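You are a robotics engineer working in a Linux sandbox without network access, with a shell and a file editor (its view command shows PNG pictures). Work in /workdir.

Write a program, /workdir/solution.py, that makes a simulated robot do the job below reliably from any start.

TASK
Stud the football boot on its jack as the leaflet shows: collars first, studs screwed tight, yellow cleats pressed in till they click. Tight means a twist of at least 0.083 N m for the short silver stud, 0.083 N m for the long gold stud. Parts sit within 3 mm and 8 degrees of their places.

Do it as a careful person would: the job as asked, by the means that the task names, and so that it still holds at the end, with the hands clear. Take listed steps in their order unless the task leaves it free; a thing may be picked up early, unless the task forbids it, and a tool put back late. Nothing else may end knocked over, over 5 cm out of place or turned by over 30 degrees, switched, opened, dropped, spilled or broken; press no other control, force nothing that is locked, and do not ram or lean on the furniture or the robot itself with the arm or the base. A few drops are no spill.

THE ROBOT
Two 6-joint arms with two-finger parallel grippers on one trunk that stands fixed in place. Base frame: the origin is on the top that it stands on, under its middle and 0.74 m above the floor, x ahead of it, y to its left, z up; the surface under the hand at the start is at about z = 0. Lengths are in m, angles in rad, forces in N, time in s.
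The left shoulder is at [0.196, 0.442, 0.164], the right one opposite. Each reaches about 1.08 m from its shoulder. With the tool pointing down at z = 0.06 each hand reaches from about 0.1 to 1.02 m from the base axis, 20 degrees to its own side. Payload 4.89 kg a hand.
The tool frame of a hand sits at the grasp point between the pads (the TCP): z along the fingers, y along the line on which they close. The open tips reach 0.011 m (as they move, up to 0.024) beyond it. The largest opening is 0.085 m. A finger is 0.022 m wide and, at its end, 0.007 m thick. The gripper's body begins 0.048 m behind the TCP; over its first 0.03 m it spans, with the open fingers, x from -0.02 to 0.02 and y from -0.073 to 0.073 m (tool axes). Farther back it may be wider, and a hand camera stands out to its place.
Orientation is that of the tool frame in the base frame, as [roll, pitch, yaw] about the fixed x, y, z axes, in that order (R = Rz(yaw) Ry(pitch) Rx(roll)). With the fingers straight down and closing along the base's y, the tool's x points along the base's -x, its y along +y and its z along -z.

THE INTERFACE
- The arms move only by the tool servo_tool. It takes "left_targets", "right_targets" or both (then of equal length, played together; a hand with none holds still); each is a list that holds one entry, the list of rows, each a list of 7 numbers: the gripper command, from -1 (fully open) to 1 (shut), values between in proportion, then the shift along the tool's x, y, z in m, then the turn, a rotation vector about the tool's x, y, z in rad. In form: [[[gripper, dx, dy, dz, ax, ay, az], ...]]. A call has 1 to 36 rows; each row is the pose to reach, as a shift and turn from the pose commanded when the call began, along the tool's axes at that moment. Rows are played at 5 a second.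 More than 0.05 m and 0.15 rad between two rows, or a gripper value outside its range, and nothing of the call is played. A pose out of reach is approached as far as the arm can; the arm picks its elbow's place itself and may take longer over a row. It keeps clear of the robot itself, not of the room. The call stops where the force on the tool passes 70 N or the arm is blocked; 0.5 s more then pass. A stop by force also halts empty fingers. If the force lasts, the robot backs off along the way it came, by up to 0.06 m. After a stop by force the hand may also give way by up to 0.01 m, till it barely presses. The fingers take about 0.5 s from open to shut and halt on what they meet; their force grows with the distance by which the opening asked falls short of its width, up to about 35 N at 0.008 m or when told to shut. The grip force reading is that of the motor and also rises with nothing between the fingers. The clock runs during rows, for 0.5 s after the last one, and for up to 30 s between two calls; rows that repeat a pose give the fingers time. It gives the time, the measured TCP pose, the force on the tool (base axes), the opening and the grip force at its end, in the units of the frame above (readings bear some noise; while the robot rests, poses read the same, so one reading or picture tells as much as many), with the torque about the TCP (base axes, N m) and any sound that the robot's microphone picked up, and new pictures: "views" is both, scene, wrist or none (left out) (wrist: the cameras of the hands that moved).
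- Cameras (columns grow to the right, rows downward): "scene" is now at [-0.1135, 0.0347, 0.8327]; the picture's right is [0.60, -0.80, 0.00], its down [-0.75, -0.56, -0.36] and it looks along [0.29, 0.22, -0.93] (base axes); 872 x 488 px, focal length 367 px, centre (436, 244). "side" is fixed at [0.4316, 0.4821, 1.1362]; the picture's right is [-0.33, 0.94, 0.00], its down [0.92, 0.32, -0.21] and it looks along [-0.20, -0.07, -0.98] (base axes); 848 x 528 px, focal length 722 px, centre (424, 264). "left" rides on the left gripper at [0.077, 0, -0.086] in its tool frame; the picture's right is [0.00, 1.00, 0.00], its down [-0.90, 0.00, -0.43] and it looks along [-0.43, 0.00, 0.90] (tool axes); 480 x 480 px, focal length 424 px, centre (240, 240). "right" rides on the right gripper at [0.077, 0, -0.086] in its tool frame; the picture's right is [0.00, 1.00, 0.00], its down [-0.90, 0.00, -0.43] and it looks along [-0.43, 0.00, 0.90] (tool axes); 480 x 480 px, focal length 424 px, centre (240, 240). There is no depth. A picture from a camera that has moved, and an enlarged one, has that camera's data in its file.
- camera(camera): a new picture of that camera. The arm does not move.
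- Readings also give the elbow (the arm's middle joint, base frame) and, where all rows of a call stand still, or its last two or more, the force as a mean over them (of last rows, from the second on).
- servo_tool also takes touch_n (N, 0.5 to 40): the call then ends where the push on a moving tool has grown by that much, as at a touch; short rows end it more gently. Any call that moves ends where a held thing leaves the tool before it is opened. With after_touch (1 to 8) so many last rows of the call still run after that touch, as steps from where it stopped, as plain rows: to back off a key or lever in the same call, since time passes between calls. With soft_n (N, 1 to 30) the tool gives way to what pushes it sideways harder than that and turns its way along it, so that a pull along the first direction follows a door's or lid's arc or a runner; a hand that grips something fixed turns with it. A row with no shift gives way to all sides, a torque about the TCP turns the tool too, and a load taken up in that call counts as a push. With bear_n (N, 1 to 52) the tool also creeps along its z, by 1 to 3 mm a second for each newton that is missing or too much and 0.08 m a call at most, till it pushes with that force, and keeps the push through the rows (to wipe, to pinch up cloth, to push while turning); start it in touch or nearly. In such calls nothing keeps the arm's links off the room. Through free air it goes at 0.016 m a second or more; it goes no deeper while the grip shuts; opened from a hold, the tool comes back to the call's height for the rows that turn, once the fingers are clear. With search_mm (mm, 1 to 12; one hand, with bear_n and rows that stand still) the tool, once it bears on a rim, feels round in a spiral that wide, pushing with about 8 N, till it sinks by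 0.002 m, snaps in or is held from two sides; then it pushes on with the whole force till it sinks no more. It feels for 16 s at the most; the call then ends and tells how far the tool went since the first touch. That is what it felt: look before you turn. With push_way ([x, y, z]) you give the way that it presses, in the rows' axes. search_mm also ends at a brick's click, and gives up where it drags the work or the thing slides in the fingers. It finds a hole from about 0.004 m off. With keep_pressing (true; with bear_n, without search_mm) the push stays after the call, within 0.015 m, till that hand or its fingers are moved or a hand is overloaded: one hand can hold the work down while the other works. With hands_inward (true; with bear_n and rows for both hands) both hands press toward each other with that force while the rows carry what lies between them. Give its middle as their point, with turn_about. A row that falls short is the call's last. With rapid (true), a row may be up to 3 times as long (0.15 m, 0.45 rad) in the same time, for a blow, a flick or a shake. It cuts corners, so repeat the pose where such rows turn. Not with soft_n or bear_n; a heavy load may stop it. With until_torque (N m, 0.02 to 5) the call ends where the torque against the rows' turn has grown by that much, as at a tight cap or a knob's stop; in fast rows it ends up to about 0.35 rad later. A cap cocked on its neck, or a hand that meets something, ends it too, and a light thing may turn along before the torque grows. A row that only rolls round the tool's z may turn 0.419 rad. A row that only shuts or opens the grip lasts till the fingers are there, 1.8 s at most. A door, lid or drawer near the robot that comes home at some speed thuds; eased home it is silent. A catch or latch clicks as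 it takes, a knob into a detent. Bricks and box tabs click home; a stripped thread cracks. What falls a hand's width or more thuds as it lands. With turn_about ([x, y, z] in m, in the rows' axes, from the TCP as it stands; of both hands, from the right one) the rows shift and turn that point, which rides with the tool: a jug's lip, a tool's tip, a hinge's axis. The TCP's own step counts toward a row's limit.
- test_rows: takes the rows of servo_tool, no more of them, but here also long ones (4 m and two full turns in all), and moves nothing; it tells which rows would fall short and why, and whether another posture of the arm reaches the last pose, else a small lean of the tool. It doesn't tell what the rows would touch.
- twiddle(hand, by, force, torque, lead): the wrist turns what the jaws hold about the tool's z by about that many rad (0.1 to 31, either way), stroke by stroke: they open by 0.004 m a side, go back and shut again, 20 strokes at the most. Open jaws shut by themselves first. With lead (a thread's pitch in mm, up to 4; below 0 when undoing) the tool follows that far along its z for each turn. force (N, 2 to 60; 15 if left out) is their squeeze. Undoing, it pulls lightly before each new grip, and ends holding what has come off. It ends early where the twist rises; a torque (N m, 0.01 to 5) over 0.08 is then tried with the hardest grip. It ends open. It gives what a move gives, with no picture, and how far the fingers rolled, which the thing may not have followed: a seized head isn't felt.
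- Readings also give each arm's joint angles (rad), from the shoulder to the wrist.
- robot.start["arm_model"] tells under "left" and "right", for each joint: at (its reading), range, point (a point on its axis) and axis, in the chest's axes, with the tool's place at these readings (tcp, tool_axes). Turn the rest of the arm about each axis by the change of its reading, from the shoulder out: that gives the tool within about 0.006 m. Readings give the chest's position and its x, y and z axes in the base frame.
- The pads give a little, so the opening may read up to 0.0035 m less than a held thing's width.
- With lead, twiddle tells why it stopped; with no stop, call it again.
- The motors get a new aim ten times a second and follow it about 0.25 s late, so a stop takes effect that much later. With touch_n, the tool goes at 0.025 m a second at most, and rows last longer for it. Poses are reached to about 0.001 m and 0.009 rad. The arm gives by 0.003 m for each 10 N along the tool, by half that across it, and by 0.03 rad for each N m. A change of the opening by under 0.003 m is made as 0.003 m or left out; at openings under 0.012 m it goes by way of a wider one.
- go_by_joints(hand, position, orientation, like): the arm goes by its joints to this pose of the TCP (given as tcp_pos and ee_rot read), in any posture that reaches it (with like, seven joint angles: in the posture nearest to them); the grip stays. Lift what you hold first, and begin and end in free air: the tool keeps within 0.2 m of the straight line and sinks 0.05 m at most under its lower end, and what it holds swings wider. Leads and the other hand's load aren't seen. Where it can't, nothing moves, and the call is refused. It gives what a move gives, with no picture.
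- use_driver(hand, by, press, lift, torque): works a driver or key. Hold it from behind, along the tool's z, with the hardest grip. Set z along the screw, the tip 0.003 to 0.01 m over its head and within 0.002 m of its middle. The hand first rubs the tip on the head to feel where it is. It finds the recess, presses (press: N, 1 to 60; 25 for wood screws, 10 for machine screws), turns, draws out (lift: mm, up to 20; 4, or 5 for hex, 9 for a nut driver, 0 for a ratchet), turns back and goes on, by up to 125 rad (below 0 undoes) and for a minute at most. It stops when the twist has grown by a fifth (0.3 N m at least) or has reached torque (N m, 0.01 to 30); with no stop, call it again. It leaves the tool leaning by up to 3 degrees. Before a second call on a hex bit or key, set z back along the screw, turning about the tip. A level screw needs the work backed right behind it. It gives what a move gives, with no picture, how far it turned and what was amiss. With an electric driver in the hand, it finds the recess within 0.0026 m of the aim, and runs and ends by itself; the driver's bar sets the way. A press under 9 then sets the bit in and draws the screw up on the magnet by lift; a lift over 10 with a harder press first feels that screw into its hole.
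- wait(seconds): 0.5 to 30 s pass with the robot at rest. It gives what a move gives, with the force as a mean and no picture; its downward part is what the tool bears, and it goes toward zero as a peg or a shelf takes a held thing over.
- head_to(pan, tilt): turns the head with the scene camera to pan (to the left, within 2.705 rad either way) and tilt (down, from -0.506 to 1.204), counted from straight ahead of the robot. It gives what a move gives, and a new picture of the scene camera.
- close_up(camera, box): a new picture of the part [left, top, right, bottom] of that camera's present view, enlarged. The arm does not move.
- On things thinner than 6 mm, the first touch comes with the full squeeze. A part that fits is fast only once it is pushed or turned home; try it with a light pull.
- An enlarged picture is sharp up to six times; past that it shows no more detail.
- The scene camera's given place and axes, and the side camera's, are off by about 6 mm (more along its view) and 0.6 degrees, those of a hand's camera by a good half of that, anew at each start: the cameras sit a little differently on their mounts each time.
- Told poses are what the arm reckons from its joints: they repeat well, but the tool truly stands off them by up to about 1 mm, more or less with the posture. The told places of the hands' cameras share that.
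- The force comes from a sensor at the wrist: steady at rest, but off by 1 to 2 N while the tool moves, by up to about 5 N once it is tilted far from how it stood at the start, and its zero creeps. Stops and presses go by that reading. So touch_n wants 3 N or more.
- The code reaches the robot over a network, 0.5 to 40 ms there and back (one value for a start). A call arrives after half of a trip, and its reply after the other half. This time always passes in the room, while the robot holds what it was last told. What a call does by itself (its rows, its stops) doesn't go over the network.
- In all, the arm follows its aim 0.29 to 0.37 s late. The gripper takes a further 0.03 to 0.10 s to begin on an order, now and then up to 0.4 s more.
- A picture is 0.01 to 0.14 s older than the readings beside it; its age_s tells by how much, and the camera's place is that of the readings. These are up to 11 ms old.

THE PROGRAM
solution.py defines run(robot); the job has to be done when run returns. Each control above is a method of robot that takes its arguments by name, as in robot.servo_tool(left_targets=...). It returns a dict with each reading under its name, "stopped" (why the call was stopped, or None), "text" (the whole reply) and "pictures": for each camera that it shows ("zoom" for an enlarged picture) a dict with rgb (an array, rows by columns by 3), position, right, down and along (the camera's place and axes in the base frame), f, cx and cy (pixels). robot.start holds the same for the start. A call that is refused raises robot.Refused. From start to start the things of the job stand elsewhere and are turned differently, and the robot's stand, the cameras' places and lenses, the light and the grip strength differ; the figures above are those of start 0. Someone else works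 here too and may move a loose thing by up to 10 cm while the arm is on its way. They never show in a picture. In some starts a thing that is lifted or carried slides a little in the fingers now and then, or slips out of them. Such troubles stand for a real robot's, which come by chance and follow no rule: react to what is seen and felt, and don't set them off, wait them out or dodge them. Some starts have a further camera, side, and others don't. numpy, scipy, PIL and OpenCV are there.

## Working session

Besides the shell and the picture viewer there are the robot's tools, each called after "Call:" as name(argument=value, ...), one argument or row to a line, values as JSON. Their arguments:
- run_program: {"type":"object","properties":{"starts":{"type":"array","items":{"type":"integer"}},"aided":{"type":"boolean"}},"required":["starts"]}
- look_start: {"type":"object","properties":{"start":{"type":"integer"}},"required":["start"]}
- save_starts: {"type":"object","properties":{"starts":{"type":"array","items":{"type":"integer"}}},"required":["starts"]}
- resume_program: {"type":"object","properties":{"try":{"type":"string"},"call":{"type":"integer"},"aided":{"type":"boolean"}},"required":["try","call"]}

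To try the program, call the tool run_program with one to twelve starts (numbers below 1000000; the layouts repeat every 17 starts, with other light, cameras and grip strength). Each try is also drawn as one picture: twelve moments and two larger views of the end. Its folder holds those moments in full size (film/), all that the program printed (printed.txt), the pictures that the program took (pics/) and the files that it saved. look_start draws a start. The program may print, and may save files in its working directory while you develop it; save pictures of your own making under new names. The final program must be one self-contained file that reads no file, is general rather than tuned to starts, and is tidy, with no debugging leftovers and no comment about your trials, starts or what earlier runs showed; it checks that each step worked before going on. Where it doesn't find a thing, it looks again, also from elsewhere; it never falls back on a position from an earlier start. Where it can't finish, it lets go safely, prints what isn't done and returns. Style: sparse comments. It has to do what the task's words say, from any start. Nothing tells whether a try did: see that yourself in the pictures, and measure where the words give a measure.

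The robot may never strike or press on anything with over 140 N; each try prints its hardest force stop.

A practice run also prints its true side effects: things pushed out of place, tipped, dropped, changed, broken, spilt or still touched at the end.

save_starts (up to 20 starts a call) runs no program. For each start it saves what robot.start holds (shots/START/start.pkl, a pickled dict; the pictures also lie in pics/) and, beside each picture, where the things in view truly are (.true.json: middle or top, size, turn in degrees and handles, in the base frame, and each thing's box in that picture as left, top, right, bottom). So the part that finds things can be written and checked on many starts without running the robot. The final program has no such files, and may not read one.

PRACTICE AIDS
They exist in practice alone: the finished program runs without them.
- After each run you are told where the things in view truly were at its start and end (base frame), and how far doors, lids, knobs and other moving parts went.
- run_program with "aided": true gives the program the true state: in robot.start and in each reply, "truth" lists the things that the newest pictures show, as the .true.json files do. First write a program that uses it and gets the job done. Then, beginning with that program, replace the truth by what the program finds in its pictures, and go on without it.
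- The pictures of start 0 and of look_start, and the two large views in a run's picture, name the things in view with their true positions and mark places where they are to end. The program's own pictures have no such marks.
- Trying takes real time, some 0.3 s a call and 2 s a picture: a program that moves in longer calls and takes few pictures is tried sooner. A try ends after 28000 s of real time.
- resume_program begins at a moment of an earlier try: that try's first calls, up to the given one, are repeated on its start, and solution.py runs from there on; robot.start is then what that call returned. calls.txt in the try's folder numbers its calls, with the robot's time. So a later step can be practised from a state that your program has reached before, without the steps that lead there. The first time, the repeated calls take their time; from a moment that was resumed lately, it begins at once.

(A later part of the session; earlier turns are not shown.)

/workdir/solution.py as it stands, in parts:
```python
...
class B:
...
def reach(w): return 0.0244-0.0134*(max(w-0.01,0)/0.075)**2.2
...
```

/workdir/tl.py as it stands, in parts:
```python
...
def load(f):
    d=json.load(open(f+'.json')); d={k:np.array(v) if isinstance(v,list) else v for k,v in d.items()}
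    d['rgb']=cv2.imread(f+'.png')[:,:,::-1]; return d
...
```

View /workdir/my/scenes1.png

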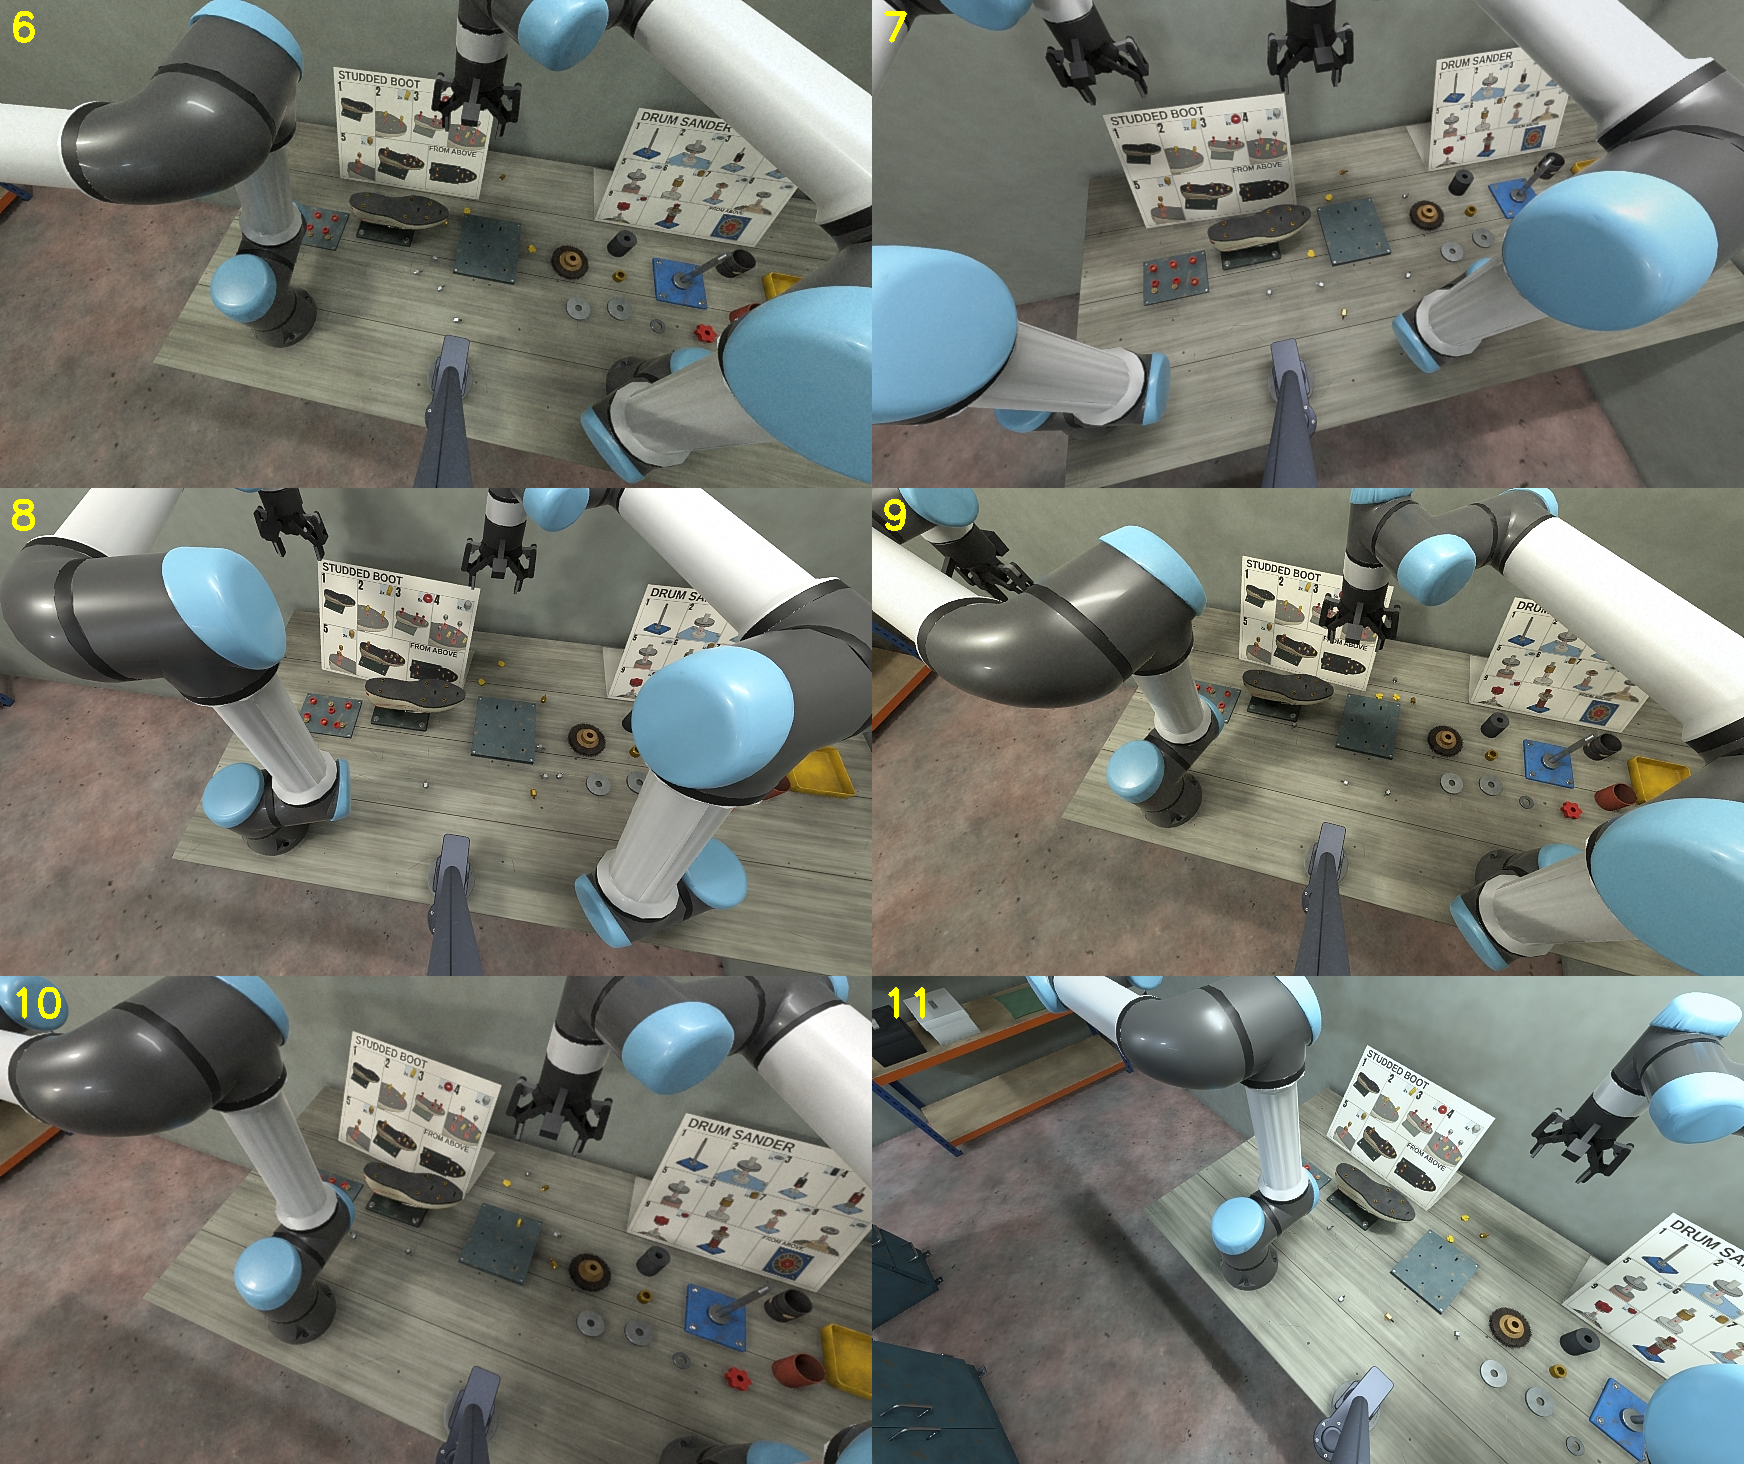

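```bash
cd /workdir; cat > lay.py <<'E'
import pickle,json,glob,numpy as np
def truth(s):
    T={}
    for f in glob.glob(f'/workdir/shots/{s}/pics/*.true.json'):
        j=json.load(open(f)); j=j if isinstance(j,list) else j.get('things',j)
        for x in j: T[(x['name'],tuple(x['centre']))]=x
    return list(T.values())
def station(s):
    c=np.array([x['centre'] for x in truth(s) if 'collar' in x['name']])
    best=None
    for cx in (.265,.315,.365):
        for cy in np.arange(.19,.6,.05):
            pegs=np.array([[cx+a,cy+b] for a in (-.03,.03) for b in (-.05,0,.05)])
            e=np.minimum(np.linalg.norm(c[:,None,:2]-pegs,axis=2).min(1),0.035).sum()
            if best is None or e<best[0]: best=(e,cx,cy)
    return best[1:],len(c)
E
python3 - <<'E'
from lay import *
import cv2
im=np.full((900,1300,3),255,np.uint8)
P=lambda x,y:(int(650-y*1200),int(450-x*1200))
def box(x0,x1,y0,y1,c): cv2.rectangle(im,P(x0,y0),P(x1,y1),c,1)
# relative to holder centre
box(-.09,.09,-.08,.08,(0,0,0)); box(.01-.045,.01+.045,.115,.365,(0,0,0)); box(-.1,.04,.40,.56,(0,0,255)); cv2.circle(im,P(0,-.215),59,(0,0,0))
for s in range(17):
    (cx,cy),n=station(s); o=np.array([cx+.03,cy-.48]); T=truth(s)
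    L=[x for x in T if 'leaflet' in x['name']]
    print(s,round(cx,3),round(cy,2),n,[(np.round(np.array(x['centre'][:2])-o,3).tolist(),x['yaw']) for x in L],[(round(x['centre'][2],3),x['tilt']) for x in T if 'collar' in x['name'] and x['centre'][2]<.019])
    for x in L:
        c=np.array(x['centre'][:2])-o; a=np.radians(x['yaw']); u=np.array([np.cos(a),np.sin(a)]); v=np.array([-u[1],u[0]])
        cv2.polylines(im,[np.array([P(*(c+i*.21*u+j*.096*v)) for i,j in ((-1,-1),(1,-1),(1,1),(-1,1))])],True,(200,200,200))
    cv2.drawMarker(im,P(*(np.array([0.0,0])-o)),(255,0,255),0,6)
    for x in T:
        if x['name'] in ('short silver stud','long gold stud','yellow cleat'):
            q=P(*(np.array(x['centre'][:2])-o)); col={'s':(120,120,120),'l':(0,100,200),'y':(0,200,230)}[x['name'][0]]
            cv2.circle(im,q,8,col,-1); cv2.putText(im,str(s),(q[0]+7,q[1]-5),0,.4,(0,0,0))
cv2.imwrite('my/a.png',im)
E
```

```text
0 0.315 0.44 6 [([0.244, 0.239], -90.0)] [(0.016, 30), (0.012, 0)]
1 0.365 0.49 6 [([0.24, 0.224], -90.0)] [(0.012, 0), (0.012, 0)]
2 0.315 0.49 6 [([0.246, 0.232], -89.0)] [(0.016, 30), (0.012, 0), (0.016, 27)]
3 0.315 0.24 6 [([0.243, 0.259], -88.0)] [(0.012, 0), (0.012, 0), (0.016, 33)]
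4 0.365 0.29 6 [([0.224, 0.257], -91.0)] [(0.015, 26), (0.012, 0)]
5 0.315 0.54 6 [] [(0.016, 32), (0.012, 0), (0.016, 31)]
6 0.315 0.44 6 [([0.245, 0.259], -89.0)] [(0.012, 0), (0.012, 0), (0.012, 0)]
7 0.315 0.24 6 [([0.219, 0.336], -93.0)] [(0.016, 29), (0.012, 0)]
8 0.365 0.39 6 [([0.191, 0.328], -97.0)] [(0.016, 31), (0.016, 34), (0.012, 0)]
9 0.365 0.44 6 [([0.226, 0.232], -94.0)] [(0.012, 0), (0.012, 0), (0.016, 33)]
10 0.365 0.54 6 [] [(0.016, 32), (0.012, 0), (0.016, 33), (0.016, 31)]
11 0.365 0.54 6 [] [(0.015, 28), (0.012, 0), (0.012, 0)]
12 0.265 0.39 6 [([0.236, 0.242], -89.0)] [(0.012, 0)]
13 0.365 0.34 6 [([0.244, 0.24], -90.0)] [(0.016, 29), (0.016, 29), (0.012, 0), (0.016, 33)]
14 0.265 0.39 6 [([0.248, 0.241], -89.0)] [(0.012, 0), (0.012, 0)]
15 0.365 0.34 6 [([0.202, 0.365], -88.0)] [(0.012, 0), (0.016, 33), (0.012, 0)]
16 0.365 0.49 6 [] [(0.012, 0), (0.012, 0)]
```

View /workdir/my/a.png

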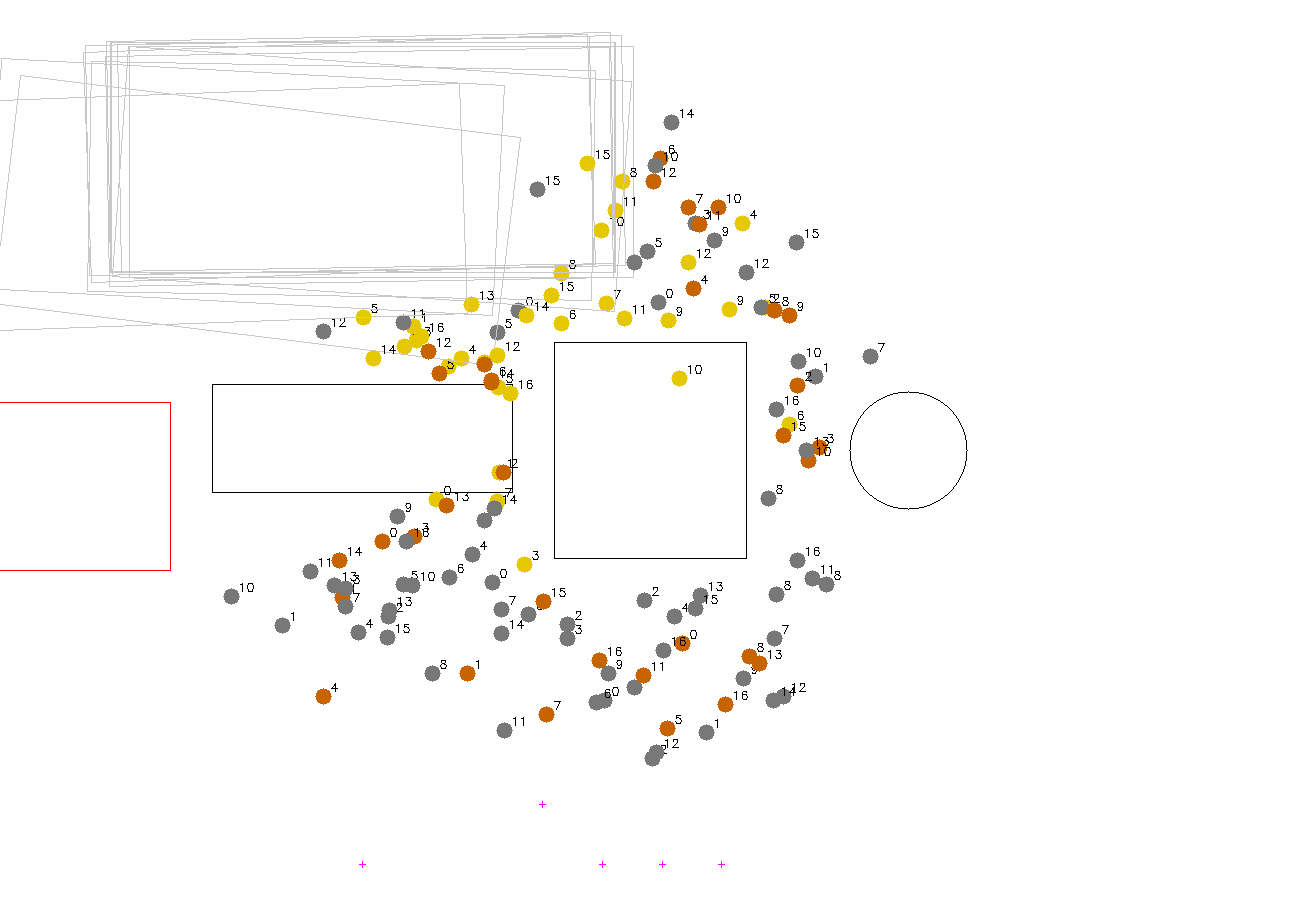

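```bash
cd /workdir; tail -n 25 runs/006_start4/solution.py | cut -c1-220; cut -c1-160 runs/006_start4/printed.txt | head -70
```

```text
    d=np.asarray(P)-c['position']; z=d@c['along']
    return np.stack([c['cx']+c['f']*(d@c['right'])/z,c['cy']+c['f']*(d@c['down'])/z],-1)
def lookat(b,h,P,yaw,tilt,dist,zoom=None):
    R=down(yaw,tilt)
    al=R@np.array([-0.43,0,0.903])
    p=np.asarray(P)-al*dist-R@MOUNT
    r=b.move(h,p,R,views='wrist',hold=2)
    if zoom:
        u,v=proj(r['pictures'][h],P); s=240/zoom
        b.call('close_up',camera=h,box=[u-s,v-s,u+s,v+s])
    print(P,yaw,tilt,b.pose(h)[0],p)
def run(robot):
    b=B(robot)
    h='right'
    p0=np.array([0.22,-0.12,0.10]); acc=np.zeros(6)
    def rel(d,n=1,hold=0,**k):
        rows=[[b.g[h],*(np.array(d)*(i+1)/n).tolist()] for i in range(n)]
        r=b.call('servo_tool',right_targets=[rows+[rows[-1]]*hold],**k); acc[:]+=d
        print(np.round(acc*[-1000,1000,-1000,1000,1000,1000],2),np.round((b.pose(h)[0]-p0)*1000,1),np.round(Rot.from_matrix(down().T@b.pose(h)[1]).as_rotvec()*1000),r['right_joint angles'],r['right_ft_force']); return r
    b.move(h,p0,down(),hold=3)
    rel([0]*6)
    for ax,s in ((0,.0002),(1,.0002),(2,.0002),(5,.002),(4,.002)):
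        for i in range(12): rel(np.eye(6)[ax]*s)
        for i in range(12): rel(-np.eye(6)[ax]*s)
        print()
[-0.  0. -0.  0.  0.  0.] [-0.3 -0.7 -0.4] [-1. -0.  1.] [0.674, -0.243, 0.0, 2.456, 2.215, 1.571, 0.674] [0.6, 0.2, 0.4]
[-0.2  0.  -0.   0.   0.   0. ] [-0.3 -0.7 -0.4] [-1. -0.  1.] [0.674, -0.243, 0.0, 2.456, 2.215, 1.571, 0.674] [0.4, 0.3, 0.3]
[-0.4  0.  -0.   0.   0.   0. ] [-0.3 -0.7 -0.4] [-1. -0.  1.] [0.674, -0.243, 0.0, 2.456, 2.215, 1.571, 0.674] [0.4, 0.1, 0.6]
[-0.6  0.  -0.   0.   0.   0. ] [-0.3 -0.7 -0.4] [-1. -0.  1.] [0.674, -0.243, 0.0, 2.456, 2.215, 1.571, 0.674] [0.6, 0.2, 0.2]
[-0.8  0.  -0.   0.   0.   0. ] [-0.3 -0.7 -0.4] [-1. -0.  1.] [0.674, -0.243, 0.0, 2.456, 2.215, 1.571, 0.674] [0.4, 0.1, 0.3]
[-1.  0. -0.  0.  0.  0.] [-1.1 -0.9 -0.3] [-1. -0.  1.] [0.675, -0.244, 0.0, 2.457, 2.213, 1.571, 0.675] [0.5, 0.4, 0.3]
[-1.2  0.  -0.   0.   0.   0. ] [-1.  -0.8 -0.3] [-1. -0.  1.] [0.675, -0.244, 0.0, 2.457, 2.213, 1.571, 0.675] [0.5, 0.5, 0.5]
[-1.4  0.  -0.   0.   0.   0. ] [-1.  -0.9 -0.3] [-1. -0.  1.] [0.675, -0.244, 0.0, 2.457, 2.213, 1.571, 0.675] [0.6, 0.6, 0.2]
[-1.6  0.  -0.   0.   0.   0. ] [-1.  -0.9 -0.3] [-1. -0.  1.] [0.675, -0.244, 0.0, 2.457, 2.213, 1.571, 0.675] [0.5, 0.4, 0.3]
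[-1.8  0.  -0.   0.   0.   0. ] [-1.  -0.9 -0.3] [-1. -0.  1.] [0.675, -0.244, 0.0, 2.457, 2.213, 1.571, 0.675] [0.5, 0.5, 0.4]
[-2.  0. -0.  0.  0.  0.] [-2.3  0.4 -0.5] [-1. -0.  1.] [0.681, -0.243, 0.0, 2.457, 2.215, 1.571, 0.681] [0.3, 0.3, 0.4]
[-2.2  0.  -0.   0.   0.   0. ] [-2.3  0.4 -0.5] [-1. -0.  1.] [0.681, -0.243, 0.0, 2.457, 2.215, 1.571, 0.681] [0.4, 0.3, 0.4]
[-2.4  0.  -0.   0.   0.   0. ] [-2.3  0.4 -0.5] [-1. -0.  1.] [0.681, -0.243, 0.0, 2.457, 2.215, 1.571, 0.681] [0.3, 0.3, 0.3]
[-2.2  0.  -0.   0.   0.   0. ] [-2.3  0.4 -0.5] [-1. -0.  1.] [0.681, -0.243, 0.0, 2.457, 2.215, 1.571, 0.681] [0.3, 0.5, 0.6]
[-2.  0. -0.  0.  0.  0.] [-2.3  0.4 -0.5] [-1. -0.  1.] [0.681, -0.243, 0.0, 2.457, 2.215, 1.571, 0.681] [0.2, 0.4, 0.3]
[-1.8  0.  -0.   0.   0.   0. ] [-2.3  0.4 -0.5] [-1. -0.  1.] [0.681, -0.243, 0.0, 2.457, 2.215, 1.571, 0.681] [0.2, 0.3, 0.4]
[-1.6  0.  -0.   0.   0.   0. ] [-2.3  0.4 -0.5] [-1. -0.  1.] [0.681, -0.243, 0.0, 2.457, 2.215, 1.571, 0.681] [0.2, 0.3, 0.4]
[-1.4  0.  -0.   0.   0.   0. ] [-1.3 -0.8 -0.5] [-1. -0.  1.] [0.675, -0.244, 0.0, 2.457, 2.213, 1.571, 0.675] [0.0, 0.3, 0.3]
[-1.2  0.  -0.   0.   0.   0. ] [-1.3 -0.7 -0.5] [-1. -0.  1.] [0.675, -0.244, 0.0, 2.457, 2.213, 1.571, 0.675] [0.0, 0.3, 0.1]
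[-1.  0. -0.  0.  0.  0.] [-1.3 -0.7 -0.5] [-1. -0.  1.] [0.675, -0.244, 0.0, 2.457, 2.213, 1.571, 0.675] [0.1, 0.1, 0.4]
[-0.8  0.  -0.   0.   0.   0. ] [-1.3 -0.7 -0.5] [-1. -0.  1.] [0.675, -0.244, 0.0, 2.457, 2.213, 1.571, 0.675] [0.0, 0.3, 0.0]
[-0.6  0.  -0.   0.   0.   0. ] [-1.3 -0.7 -0.5] [-1. -0.  1.] [0.675, -0.244, 0.0, 2.457, 2.213, 1.571, 0.675] [0.1, 0.1, 0.3]
[-0.4  0.  -0.   0.   0.   0. ] [-0.2 -0.7 -0.5] [-1. -0.  1.] [0.674, -0.243, 0.0, 2.456, 2.215, 1.571, 0.674] [0.1, 0.2, -0.2]
[-0.2  0.  -0.   0.   0.   0. ] [-0.2 -0.7 -0.6] [-1. -0.  1.] [0.674, -0.243, 0.0, 2.456, 2.215, 1.571, 0.674] [0.1, 0.4, -0.2]
[-0.  0. -0.  0.  0.  0.] [-0.2 -0.8 -0.6] [-1. -0.  1.] [0.674, -0.243, 0.0, 2.456, 2.215, 1.571, 0.674] [0.0, 0.3, -0.3]

[-0.   0.2 -0.   0.   0.   0. ] [-0.2 -0.7 -0.6] [-1. -0.  1.] [0.674, -0.243, 0.0, 2.456, 2.215, 1.571, 0.674] [0.3, 0.4, -0.2]
[-0.   0.4 -0.   0.   0.   0. ] [-0.2  0.5 -0.7] [-1. -0.  1.] [0.677, -0.239, 0.0, 2.454, 2.215, 1.571, 0.677] [-0.1, 0.3, -0.2]
[-0.   0.6 -0.   0.   0.   0. ] [-0.3  0.5 -0.7] [-1. -0.  1.] [0.677, -0.239, 0.0, 2.454, 2.215, 1.571, 0.677] [-0.1, 0.3, -0.1]
[-0.   0.8 -0.   0.   0.   0. ] [-0.3  0.5 -0.7] [-1. -0.  1.] [0.677, -0.239, 0.0, 2.454, 2.215, 1.571, 0.677] [0.0, 0.0, -0.2]
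[-0.  1. -0.  0.  0.  0.] [-0.3  0.5 -0.7] [-1. -0.  1.] [0.677, -0.239, 0.0, 2.454, 2.215, 1.571, 0.677] [0.0, 0.2, -0.1]
[-0.   1.2 -0.   0.   0.   0. ] [-0.3  0.5 -0.7] [-1. -0.  1.] [0.677, -0.239, 0.0, 2.454, 2.215, 1.571, 0.677] [0.0, 0.3, -0.2]
[-0.   1.4 -0.   0.   0.   0. ] [-0.2  1.3 -0.4] [-1. -0.  1.] [0.679, -0.237, 0.0, 2.452, 2.217, 1.571, 0.679] [0.4, 0.1, -0.2]
[-0.   1.6 -0.   0.   0.   0. ] [-0.2  1.3 -0.4] [-1. -0.  1.] [0.679, -0.237, 0.0, 2.452, 2.217, 1.571, 0.679] [0.4, 0.3, -0.1]
[-0.   1.8 -0.   0.   0.   0. ] [-0.2  1.3 -0.4] [-1. -0.  1.] [0.679, -0.237, 0.0, 2.452, 2.217, 1.571, 0.679] [0.3, 0.3, -0.1]
[-0.  2. -0.  0.  0.  0.] [-0.2  1.3 -0.4] [-1. -0.  1.] [0.679, -0.237, 0.0, 2.452, 2.217, 1.571, 0.679] [0.5, 0.2, -0.3]
[-0.   2.2 -0.   0.   0.   0. ] [-0.2  1.3 -0.4] [-1. -0.  1.] [0.679, -0.237, 0.0, 2.452, 2.217, 1.571, 0.679] [0.3, 0.4, -0.1]
[-0.   2.4 -0.   0.   0.   0. ] [-0.4  2.5 -0.6] [-1. -0.  1.] [0.682, -0.234, 0.0, 2.45, 2.217, 1.571, 0.682] [0.0, -0.1, -0.2]
[-0.   2.2 -0.   0.   0.   0. ] [-0.4  2.5 -0.5] [-1. -0.  1.] [0.682, -0.234, 0.0, 2.45, 2.217, 1.571, 0.682] [-0.1, 0.0, -0.4]
[-0.  2. -0.  0.  0.  0.] [-0.3  1.2 -0.5] [-1. -0.  1.] [0.679, -0.237, 0.0, 2.452, 2.217, 1.571, 0.679] [0.0, 0.0, -0.2]
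[-0.   1.8 -0.   0.   0.   0. ] [-0.3  1.2 -0.5] [-1. -0.  1.] [0.679, -0.237, 0.0, 2.452, 2.217, 1.571, 0.679] [0.1, -0.1, -0.1]
[-0.   1.6 -0.   0.   0.   0. ] [-0.3  1.2 -0.5] [-1. -0.  1.] [0.679, -0.237, 0.0, 2.452, 2.217, 1.571, 0.679] [0.1, -0.1, -0.1]
[-0.   1.4 -0.   0.   0.   0. ] [-0.3  1.2 -0.5] [-1. -0.  1.] [0.679, -0.237, 0.0, 2.452, 2.217, 1.571, 0.679] [0.1, -0.1, -0.1]
[-0.   1.2 -0.   0.   0.   0. ] [-0.3  1.2 -0.5] [-1. -0.  1.] [0.679, -0.237, 0.0, 2.452, 2.217, 1.571, 0.679] [0.1, -0.1, 0.0]
[-0.  1. -0.  0.  0.  0.] [-0.1  0.4 -0.6] [-1. -0.  1.] [0.677, -0.239, 0.0, 2.456, 2.217, 1.571, 0.677] [0.0, 0.2, -0.4]
[-0.   0.8 -0.   0.   0.   0. ] [-0.1  0.4 -0.5] [-1. -0.  1.] [0.677, -0.239, 0.0, 2.454, 2.217, 1.571, 0.677] [-0.1, 0.0, -0.4]
[-0.   0.6 -0.   0.   0.   0. ] [-0.1  0.4 -0.6] [-1. -0.  1.] [0.677, -0.239, 0.0, 2.454, 2.217, 1.571, 0.677] [-0.1, 0.1, -0.3]
[-0.   0.4 -0.   0.   0.   0. ] [-0.1  0.4 -0.6] [-1. -0.  1.] [0.677, -0.239, 0.0, 2.454, 2.217, 1.571, 0.677] [0.0, 0.2, -0.5]
[-0.   0.2 -0.   0.   0.   0. ] [-0.1  0.4 -0.5] [-1. -0.  1.] [0.677, -0.239, 0.0, 2.454, 2.217, 1.571, 0.677] [-0.1, 0.1, -0.4]
[-0.  0. -0.  0.  0.  0.] [-0.3 -0.6 -0.9] [-1. -0.  1.] [0.674, -0.243, 0.0, 2.457, 2.215, 1.571, 0.674] [-0.1, 0.5, -0.3]

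[-0.   0.  -0.2  0.   0.   0. ] [-0.2 -0.6 -0.9] [-1. -0.  1.] [0.674, -0.243, 0.0, 2.456, 2.215, 1.571, 0.674] [0.1, 0.5, -0.1]
[-0.   0.  -0.4  0.   0.   0. ] [-0.2 -0.6 -0.9] [-1. -0.  1.] [0.674, -0.243, 0.0, 2.457, 2.215, 1.571, 0.674] [0.4, 0.4, -0.2]
[-0.   0.  -0.6  0.   0.   0. ] [-0.2 -0.6 -0.9] [-1. -0.  1.] [0.674, -0.243, 0.0, 2.456, 2.215, 1.571, 0.674] [0.1, 0.4, -0.2]
[-0.   0.  -0.8  0.   0.   0. ] [-0.2 -0.6 -0.9] [-1. -0.  1.] [0.674, -0.243, 0.0, 2.457, 2.215, 1.571, 0.674] [0.3, 0.5, 0.0]
[-0.  0. -1.  0.  0.  0.] [-0.2 -0.6 -0.9] [-1. -0.  1.] [0.674, -0.243, 0.0, 2.457, 2.215, 1.571, 0.674] [0.0, 0.3, -0.3]
[-0.   0.  -1.2  0.   0.   0. ] [ 0.  -0.6 -1.8] [-1. -0.  1.] [0.674, -0.239, 0.0, 2.457, 2.218, 1.571, 0.674] [0.1, 0.3, -0.3]
[-0.   0.  -1.4  0.   0.   0. ] [ 0.  -0.6 -1.8] [-1. -0.  1.] [0.674, -0.239, 0.0, 2.457, 2.218, 1.571, 0.674] [0.1, 0.5, -0.2]
[-0.   0.  -1.6  0.   0.   0. ] [ 0.  -0.6 -1.8] [-1. -0.  1.] [0.674, -0.239, 0.0, 2.457, 2.218, 1.571, 0.674] [0.1, 0.3, -0.4]
[-0.   0.  -1.8  0.   0.   0. ] [ 0.  -0.6 -1.8] [-1. -0.  1.] [0.674, -0.239, 0.0, 2.457, 2.218, 1.571, 0.674] [0.0, 0.4, -0.3]
[-0.  0. -2.  0.  0.  0.] [ 0.  -0.6 -1.8] [-1. -0.  1.] [0.674, -0.239, 0.0, 2.457, 2.218, 1.571, 0.674] [0.1, 0.4, 0.0]
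[-0.   0.  -2.2  0.   0.   0. ] [ 0.  -0.7 -3. ] [-1. -0.  1.] [0.674, -0.237, 0.0, 2.459, 2.224, 1.571, 0.674] [0.4, 0.4, 0.0]
[-0.   0.  -2.4  0.   0.   0. ] [ 0.1 -0.7 -2.9] [-1. -0.  1.] [0.674, -0.237, 0.0, 2.459, 2.224, 1.571, 0.674] [0.4, 0.4, 0.2]
[-0.   0.  -2.2  0.   0.   0. ] [ 0.1 -0.7 -2.9] [-1. -0.  1.] [0.674, -0.237, 0.0, 2.459, 2.224, 1.571, 0.674] [0.5, 0.3, 0.0]
[-0.  0. -2.  0.  0.  0.] [ 0.1 -0.7 -2.9] [-1. -0.  1.] [0.674, -0.237, 0.0, 2.459, 2.224, 1.571, 0.674] [0.2, 0.2, 0.1]
[-0.   0.  -1.8  0.   0.   0. ] [-0.1 -0.3 -1.8] [-1. -0.  1.] [0.674, -0.239, 0.0, 2.457, 2.22, 1.571, 0.674] [0.1, 0.7, -0.1]
[-0.   0.  -1.6  0.   0.   0. ] [-0.1 -0.4 -1.8] [-1. -0.  1.] [0.674, -0.239, 0.0, 2.457, 2.218, 1.571, 0.674] [0.1, 0.4, -0.1]
[-0.   0.  -1.4  0.   0.   0. ] [-0.1 -0.4 -1.8] [-1. -0.  1.] [0.674, -0.239, 0.0, 2.457, 2.218, 1.571, 0.674] [0.0, 0.7, 0.0]
[-0.   0.  -1.2  0.   0.   0. ] [-0.1 -0.4 -1.8] [-1. -0.  1.] [0.674, -0.239, 0.0, 2.457, 2.218, 1.571, 0.674] [0.1, 0.7, -0.2]
[-0.  0. -1.  0.  0.  0.] [-0.1 -0.4 -1.8] [-1. -0.  1.] [0.674, -0.239, 0.0, 2.457, 2.218, 1.571, 0.674] [0.0, 0.7, -0.1]
```

```bash
mkdir -p /workdir/lib && cd /workdir/lib && cat > a_geom.py <<'E'
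"""Studs a football boot: collars, studs screwed tight, cleats pressed in."""
import itertools

import cv2
import numpy as np
from scipy import ndimage
from scipy.optimize import least_squares
from scipy.spatial.transform import Rotation

MM = 0.001
DEG = np.pi / 180
X, Y, Z = np.eye(3)
norm = np.linalg.norm


class Trouble(Exception):
    pass


# ---------------------------------------------------------------- geometry

def turn(vector):
    return Rotation.from_rotvec(np.array(vector, float)).as_matrix()


def turn_of(R):
    return Rotation.from_matrix(R).as_rotvec()


def unit(v):
    return v / norm(v, axis=-1, keepdims=True)


def pose(p=(0, 0, 0), R=np.eye(3)):
    T = np.eye(4)
    T[:3, :3], T[:3, 3] = R, p
    return T


def inverse(T):
    return pose(-T[:3, :3].T @ T[:3, 3], T[:3, :3].T)


def apply(T, points):
    return points @ T[:3, :3].T + T[:3, 3]


def shifted(T, v):
    return pose(T[:3, 3] + v, T[:3, :3])


def between(A, B, t):
    w = turn_of(A[:3, :3].T @ B[:3, :3])
    return pose(A[:3, 3] + t * (B[:3, 3] - A[:3, 3]), A[:3, :3] @ turn(t * w))


def gap(A, B):
    """Distance and angle between two poses."""
    cosine = (np.trace(A[:3, :3].T @ B[:3, :3]) - 1) / 2
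    return norm(A[:3, 3] - B[:3, 3]), np.arccos(np.clip(cosine, -1, 1))


def down(yaw=0.0, tilt=0.0):
    """Tool pointing down; a positive tilt raises the side with the camera."""
    return turn(yaw * Z) @ np.diag([-1.0, 1, -1]) @ turn(tilt * Y)


# -------------------------------------------------------------- kinematics

SHOULDER = np.array([0.06, -0.42, 0.164])
UPPER, FORE, SIDE, WRIST, TOOL = 0.425, 0.392, 0.134, 0.1, 0.242
JOINT_LOW = np.array([-2.9, -1.6, 0.25, -1.1, 0.35, -3.0])
JOINT_HIGH = np.array([2.9, 1.9, 2.83, 4.7, 2.8, 3.0])
MIRROR = {'right': np.ones(4), 'left': np.array([1.0, -1, 1, 1])}


def mirrored(name, T):
    return T * np.outer(MIRROR[name], MIRROR[name])


def forward(name, q):
    """Tool poses and the chain of joint centres for joint angles (n, 6)."""
    a0, a1, a2, a3, a4, a5 = q.T[:, :, None]
    out = np.cos(a0) * X + np.sin(a0) * Y
    side = np.cross(Z, out)

    def along(a):
        return np.sin(a) * out + np.cos(a) * Z

    elbow = SHOULDER + UPPER * along(a1)
    first = elbow + FORE * along(a1 + a2)
    v = along(a1 + a2 - a3 + np.pi / 2)
    second = first + SIDE * side
    third = second + WRIST * v
    z = np.sin(a4) * along(a1 + a2 - a3 + np.pi) + np.cos(a4) * side
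    x = -v * np.cos(a5) - np.cross(z, v) * np.sin(a5)
    T = np.tile(np.eye(4), (len(q), 1, 1))
    T[:, :3] = np.stack([x, np.cross(z, x), z, third + TOOL * z], 2)
    chain = [SHOULDER + 0.136 * side, elbow + 0.136 * side, elbow, first, second, third, third + 0.1 * z]
    return mirrored(name, T), np.stack(chain, 1) * MIRROR[name][:3]


def joints(name, T):
    """Joint angles for tool poses (n, 4, 4), elbow up; NaN where out of reach."""
    T = mirrored(name, np.asarray(T))
    x, z = T[:, :3, 0], T[:, :3, 2]
    third = T[:, :3, 3] - TOOL * z - SHOULDER
    with np.errstate(invalid='ignore'):
        a0 = np.arctan2(third[:, 1], third[:, 0]) - np.arcsin(SIDE / norm(third[:, :2], axis=1))
        out = np.cos(a0)[:, None] * X + np.sin(a0)[:, None] * Y
        a4 = np.arccos((z * np.cross(Z, out)).sum(1))
        pitch = np.arctan2((z * out).sum(1), z[:, 2]) % (2 * np.pi) - np.pi / 2
        v = np.sin(pitch)[:, None] * out + np.cos(pitch)[:, None] * Z
        s, t = ((third - WRIST * v) * out).sum(1), (third - WRIST * v)[:, 2]
        a2 = np.arccos((s * s + t * t - UPPER ** 2 - FORE ** 2) / (2 * UPPER * FORE))
    a1 = np.arctan2(s, t) - np.arctan2(FORE * np.sin(a2), UPPER + FORE * np.cos(a2))
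    a5 = np.arctan2(-(x * np.cross(z, v)).sum(1), -(x * v).sum(1))
    return np.stack([a0, a1, a2, a1 + a2 - pitch + np.pi / 2, a4, a5], 1)


def joint_room(q):
    """Distance to the nearest joint limit; negative where out of reach."""
    return np.nan_to_num(np.minimum(q - JOINT_LOW, JOINT_HIGH - q).min(1), nan=-1.0)
E
cat > x_hand0.py <<'E'

import pickle, time
np.set_printoptions(precision=4, suppress=True, linewidth=200)
MOUNT = np.array([0.077, 0, -0.086])
class H:
    def __init__(s, robot, name, log):
        s.robot, s.name, s.log = robot, name, log
        s.r = robot.start; s.cmd = s.at(); s.g = -1.0
    def at(s):
        return pose(s.r[s.name+'_tcp_pos'], Rotation.from_euler('xyz', s.r[s.name+'_ee_rot']).as_matrix())
    def play(s, poses, **k):
        while len(poses):
            rows = []
            for T in poses[:36]:
                D = inverse(s.cmd) @ T; w = turn_of(D[:3, :3])
                if norm(w) > 2.8: break
                rows.append([float(x) for x in (s.g, *D[:3, 3], *w)])
            last = len(rows) == len(poses)
            s.r = s.robot.servo_tool(**{s.name+'_targets': [rows]}, **(k if last else {}))
            s.cmd = poses[len(rows)-1]; poses = poses[len(rows):]
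            if s.r['stopped']:
                print('STOP', s.r['stopped']); s.cmd = s.at(); break
        d, a = gap(s.cmd, s.at())
        if d > 0.002 or a > 0.015: print('off', d, a, s.cmd[:3, 3], s.r['text'][-300:]); s.cmd = s.at()
    def line(s, T, step=0.04, hold=1, **k):
        d, a = gap(s.cmd, T); n = max(1, int(np.ceil(max(d/step, a/0.13))))
        s.play([between(s.cmd, T, (i+1)/n) for i in range(n)] + [T]*hold, **k)
    def swing(s, T, **k):
        q = joints(s.name, [s.cmd, T])
        if np.isnan(q).any(): print('unreachable', T[:3, 3]); return False
        for n in range(1, 200):
            P = forward(s.name, np.linspace(q[0], q[1], n+1))[0]
            if all(d < 0.047 and a < 0.14 for d, a in map(gap, P, P[1:])): break
        s.play(list(P[1:]) + [T], **k); return True
    def grip(s, w):
        s.g = float(np.clip(1-2*w/0.085, -1, 1)); s.play([s.cmd])
    def shot(s, tag, box=None):
        r = s.robot.camera(camera=s.name) if box is None else s.robot.close_up(camera=s.name, box=[float(b) for b in box])
        c = dict(list(r['pictures'].values())[0]); c['rgb'] = cv2.imencode('.png', np.ascontiguousarray(c['rgb']))[1]
        s.log.append(dict(tag=tag, hand=s.name, pic=c, tool=s.at(), truth=r.get('truth'), width=s.r[s.name+'_gripper_width'], box=box))
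    def cam(s, c, R):
        return s.swing(pose(np.array(c) - R @ MOUNT, R))
    def aim(s, P, R, dist):
        return s.cam(np.array(P) - dist * R @ np.array([-0.43, 0, 0.903]), R)
PARK = {'left': pose((0.3, 0.72, 0.45), down(0.5)), 'right': pose((0.3, -0.72, 0.45), down(-0.5))}
def station(truth):
    c=np.array([x['centre'] for x in truth if 'collar' in x['name']])
    best=None
    for cx in (.265,.315,.365):
        for cy in np.arange(.19,.6,.05):
            pegs=np.array([[cx+a,cy+b] for a in (-.03,.03) for b in (-.05,0,.05)])
            e=np.minimum(np.linalg.norm(c[:,None,:2]-pegs,axis=2).min(1),0.035).sum()
            if best is None or e<best[0]: best=(e,cx,cy)
    return best[1:]
E
cat > x_survey.py <<'E'

def run(robot):
    log = []; t0 = time.time()
    L, R = H(robot, 'left', log), H(robot, 'right', log)
    cx, cy = station(robot.start['truth']); holder = np.array([cx+0.03, cy-0.48, 0.016]); boot = np.array([cx+0.04, cy-0.23, 0.118])
    for h in (L, R):
        h.line(pose([*h.cmd[:2, 3], 0.45], h.cmd[:3, :3])); h.swing(PARK[h.name])
    for h, ys, ds in ((R, (-0.40, -0.14), (-0.36, -0.1)), (L, (0.16, 0.36), (0.16, 0.42))):
        for y in ys:
            for dy, dz in ((0, 0), (0.06, 0), (0, 0.06)):
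                h.cam((0.26, y+dy, 0.62+dz), down(0, -3*DEG)); h.shot('stereo')
        for x, y in ((0.22, ds[0]), (0.22, ds[1]), (0.47, ds[1]), (0.47, ds[0])):
            if h.cam((x, y, 0.47), down(0, 22*DEG if x < .3 else 12*DEG)):
                h.shot('scan')
                for u, v in ((0, 0), (220, 0), (0, 220), (220, 220)): h.shot('tile', (u, v, u+260, v+260))
        h.cam((0.3, ds[0], 0.47), down(0, 10*DEG))
        h.aim(holder, down(0, 0), 0.40); h.aim(holder, down(0, 0), 0.25); h.shot('holder')
        h.shot('finger', (0, 280, 160, 440)); h.shot('finger', (320, 280, 480, 440))
        h.grip(0); h.shot('finger', (160, 270, 320, 430)); h.grip(0.085)
        for yaw, tilt, d in ((0, -15, 0.2), (70, 5, 0.2), (-70, 5, 0.2), (0, 15, 0.2)):
            if h.aim(holder, down(yaw*DEG, tilt*DEG), d): h.shot('holder')
        h.aim(holder, down(0, 0), 0.42)
        h.aim(boot, down(0, 0), 0.32); h.shot('boot')
        h.aim(boot + 0.04*X, down(0, 12*DEG), 0.32); h.shot('boot')
        h.line(pose([*h.cmd[:2, 3], 0.45], h.cmd[:3, :3])); h.swing(PARK[h.name])
        print(h.name, h.r['time'], time.time()-t0)
    pickle.dump(dict(log=log, station=(cx, cy), truth=robot.start['truth']), open('log.pkl', 'wb'))
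E
cd /workdir; cat lib/a_geom.py lib/x_hand0.py lib/x_survey.py > solution.py; python3 - <<'E'
import pickle,sys
sys.path.insert(0,'/workdir')
from solution import *
for s in (0,3,5):
    d=pickle.load(open(f'/workdir/shots/{s}/start.pkl','rb'))
    for h in ('left','right'):
        T=pose(d[h+'_tcp_pos'],Rotation.from_euler('xyz',d[h+'_ee_rot']).as_matrix())
        q=joints(h,[T]); F,ch=forward(h,q); print(q[0],d[h+'_joint angles'],gap(F[0],T),ch[0,:3].round(3).tolist(),d[h+'_elbow'])
for h in PARK: print(joints(h,[PARK[h]]))
for h,ys,ds in (('right', (-0.40, -0.14), (-0.36, -0.1)), ('left', (0.16, 0.36), (0.16, 0.42))):
    for c,R in [((0.26,y+dy,0.62+dz),down(0,-3*DEG)) for y in ys for dy,dz in ((0,0),(.06,0),(0,.06))]+[((x,y,.47),down(0,22*DEG if x<.3 else 12*DEG)) for x in (.22,.47) for y in ds]:
        q=joints(h,[pose(np.array(c)-R@MOUNT,R)]); print(h,c,q[0].round(2),joint_room(q).round(2), forward(h,q)[1][0,5].round(2))
E
```

```text
[-1.7314 -0.3466  1.8545  1.5083  1.5707 -1.732 ] [-1.731, -0.346, 0.0, 1.854, 1.506, 1.571, -1.733] (np.float64(7.850462293418876e-17), np.float64(0.0)) [[0.194, 0.442, 0.164], [0.217, 0.299, 0.564], [0.083, 0.277, 0.564]] [0.0899, 0.2792, 0.5638]
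[0.5022 0.3685 1.1515 1.5226 1.5704 0.5018] [0.503, 0.37, 0.0, 1.15, 1.52, 1.571, 0.503] (np.float64(1.210334856124346e-16), np.float64(0.0)) [[-0.005, -0.301, 0.164], [0.129, -0.227, 0.56], [0.194, -0.346, 0.56]] [0.1911, -0.34, 0.56]
[ 0.0687 -0.0091  1.5252  1.5161  1.5714  0.0693] [0.068, -0.01, 0.0, 1.525, 1.517, 1.571, 0.068] (np.float64(1.3597399555105182e-16), np.float64(0.0)) [[0.051, 0.284, 0.164], [0.047, 0.285, 0.589], [0.056, 0.42, 0.589]] [0.055, 0.4129, 0.5891]
[ 0.0871 -0.0709  1.4951  1.4242  1.5704  0.0887] [0.087, -0.072, 0.0, 1.496, 1.424, 1.571, 0.087] (np.float64(5.551115123125783e-17), np.float64(0.0)) [[0.048, -0.285, 0.164], [0.018, -0.287, 0.588], [0.03, -0.423, 0.588]] [0.029, -0.4159, 0.5881]
[-1.5434  0.0339  1.5591  1.5936  1.5708 -1.545 ] [-1.545, 0.035, 0.0, 1.559, 1.592, 1.571, -1.546] (np.float64(2.3551386880256624e-16), np.float64(0.0)) [[0.196, 0.416, 0.164], [0.196, 0.431, 0.589], [0.06, 0.434, 0.589]] [0.067, 0.434, 0.589]
[0.7089 0.1384 1.2733 1.4113 1.5712 0.7105] [0.709, 0.138, 0.0, 1.274, 1.41, 1.571, 0.71] (np.float64(7.376145397762941e-17), np.float64(0.0)) [[-0.029, -0.317, 0.164], [0.016, -0.279, 0.585], [0.105, -0.382, 0.585]] [0.1001, -0.3769, 0.5849]
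[[-1.2523 -0.2706  1.5344  1.2638  1.5708 -0.7523]]
[[-1.2523 -0.2706  1.5344  1.2638  1.5708 -0.7523]]
right (0.26, -0.4, 0.62) [-0.45 -0.45  1.4   1.    1.55 -0.45] [1.15] [ 0.33 -0.4   0.78]
right (0.26, -0.34, 0.62) [-0.21 -0.43  1.39  1.01  1.56 -0.21] [1.14] [ 0.33 -0.34  0.78]
right (0.26, -0.4, 0.6799999999999999) [-0.45 -0.36  1.16  0.85  1.55 -0.45] [0.91] [ 0.33 -0.4   0.84]
right (0.26, -0.14, 0.62) [ 0.45 -0.18  1.24  1.1   1.59  0.45] [0.99] [ 0.33 -0.14  0.78]
right (0.26, -0.08000000000000002, 0.62) [ 0.59 -0.08  1.15  1.12  1.6   0.59] [0.9] [ 0.33 -0.08  0.78]
right (0.26, -0.14, 0.6799999999999999) [ 0.45 -0.09  0.98  0.93  1.59  0.45] [0.73] [ 0.33 -0.14  0.84]
right (0.22, -0.36, 0.47) [-0.27 -0.52  1.86  0.97  1.67 -0.25] [0.97] [ 0.35 -0.36  0.59]
right (0.22, -0.1, 0.47) [ 0.52 -0.18  1.65  1.14  1.38  0.49] [1.03] [ 0.35 -0.1   0.59]
right (0.47, -0.36, 0.47) [-0.14  0.04  1.44  1.27  1.6  -0.14] [1.19] [ 0.58 -0.36  0.61]
right (0.47, -0.1, 0.47) [0.33 0.25 1.19 1.24 1.5  0.32] [0.94] [ 0.58 -0.1   0.61]
left (0.26, 0.16, 0.62) [ 0.4  -0.21  1.26  1.1   1.59  0.4 ] [1.01] [0.33 0.16 0.78]
left (0.26, 0.22, 0.62) [ 0.23 -0.3   1.32  1.07  1.58  0.23] [1.07] [0.33 0.22 0.78]
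left (0.26, 0.16, 0.6799999999999999) [ 0.4  -0.13  1.01  0.93  1.59  0.4 ] [0.76] [0.33 0.16 0.84]
left (0.26, 0.36, 0.62) [-0.29 -0.44  1.39  1.01  1.56 -0.29] [1.14] [0.33 0.36 0.78]
left (0.26, 0.42, 0.62) [-0.52 -0.45  1.4   0.99  1.54 -0.52] [1.15] [0.33 0.42 0.78]
left (0.26, 0.36, 0.6799999999999999) [-0.29 -0.34  1.15  0.86  1.56 -0.29] [0.9] [0.33 0.36 0.84]
left (0.22, 0.16, 0.47) [ 0.38 -0.28  1.73  1.09  1.43  0.35] [1.08] [0.35 0.16 0.59]
left (0.22, 0.42, 0.47) [-0.48 -0.54  1.88  0.99  1.74 -0.45] [0.95] [0.35 0.42 0.59]
left (0.47, 0.16, 0.47) [0.23 0.18 1.28 1.25 1.52 0.23] [1.03] [0.58 0.16 0.61]
left (0.47, 0.42, 0.47) [-0.26  0.03  1.45  1.27  1.62 -0.26] [1.18] [0.58 0.42 0.61]
```

```bash
cd /workdir; sed -i 's/(0.47, ds\[1\]), (0.47, ds\[0\]))/(0.45, ds[1]), (0.45, ds[0]))/; s/22\*DEG if x < .3 else 12\*DEG/22*DEG if x < .3 else 8*DEG/' lib/x_survey.py; cat lib/a_geom.py lib/x_hand0.py lib/x_survey.py > solution.py
```

```text
(no output)
```

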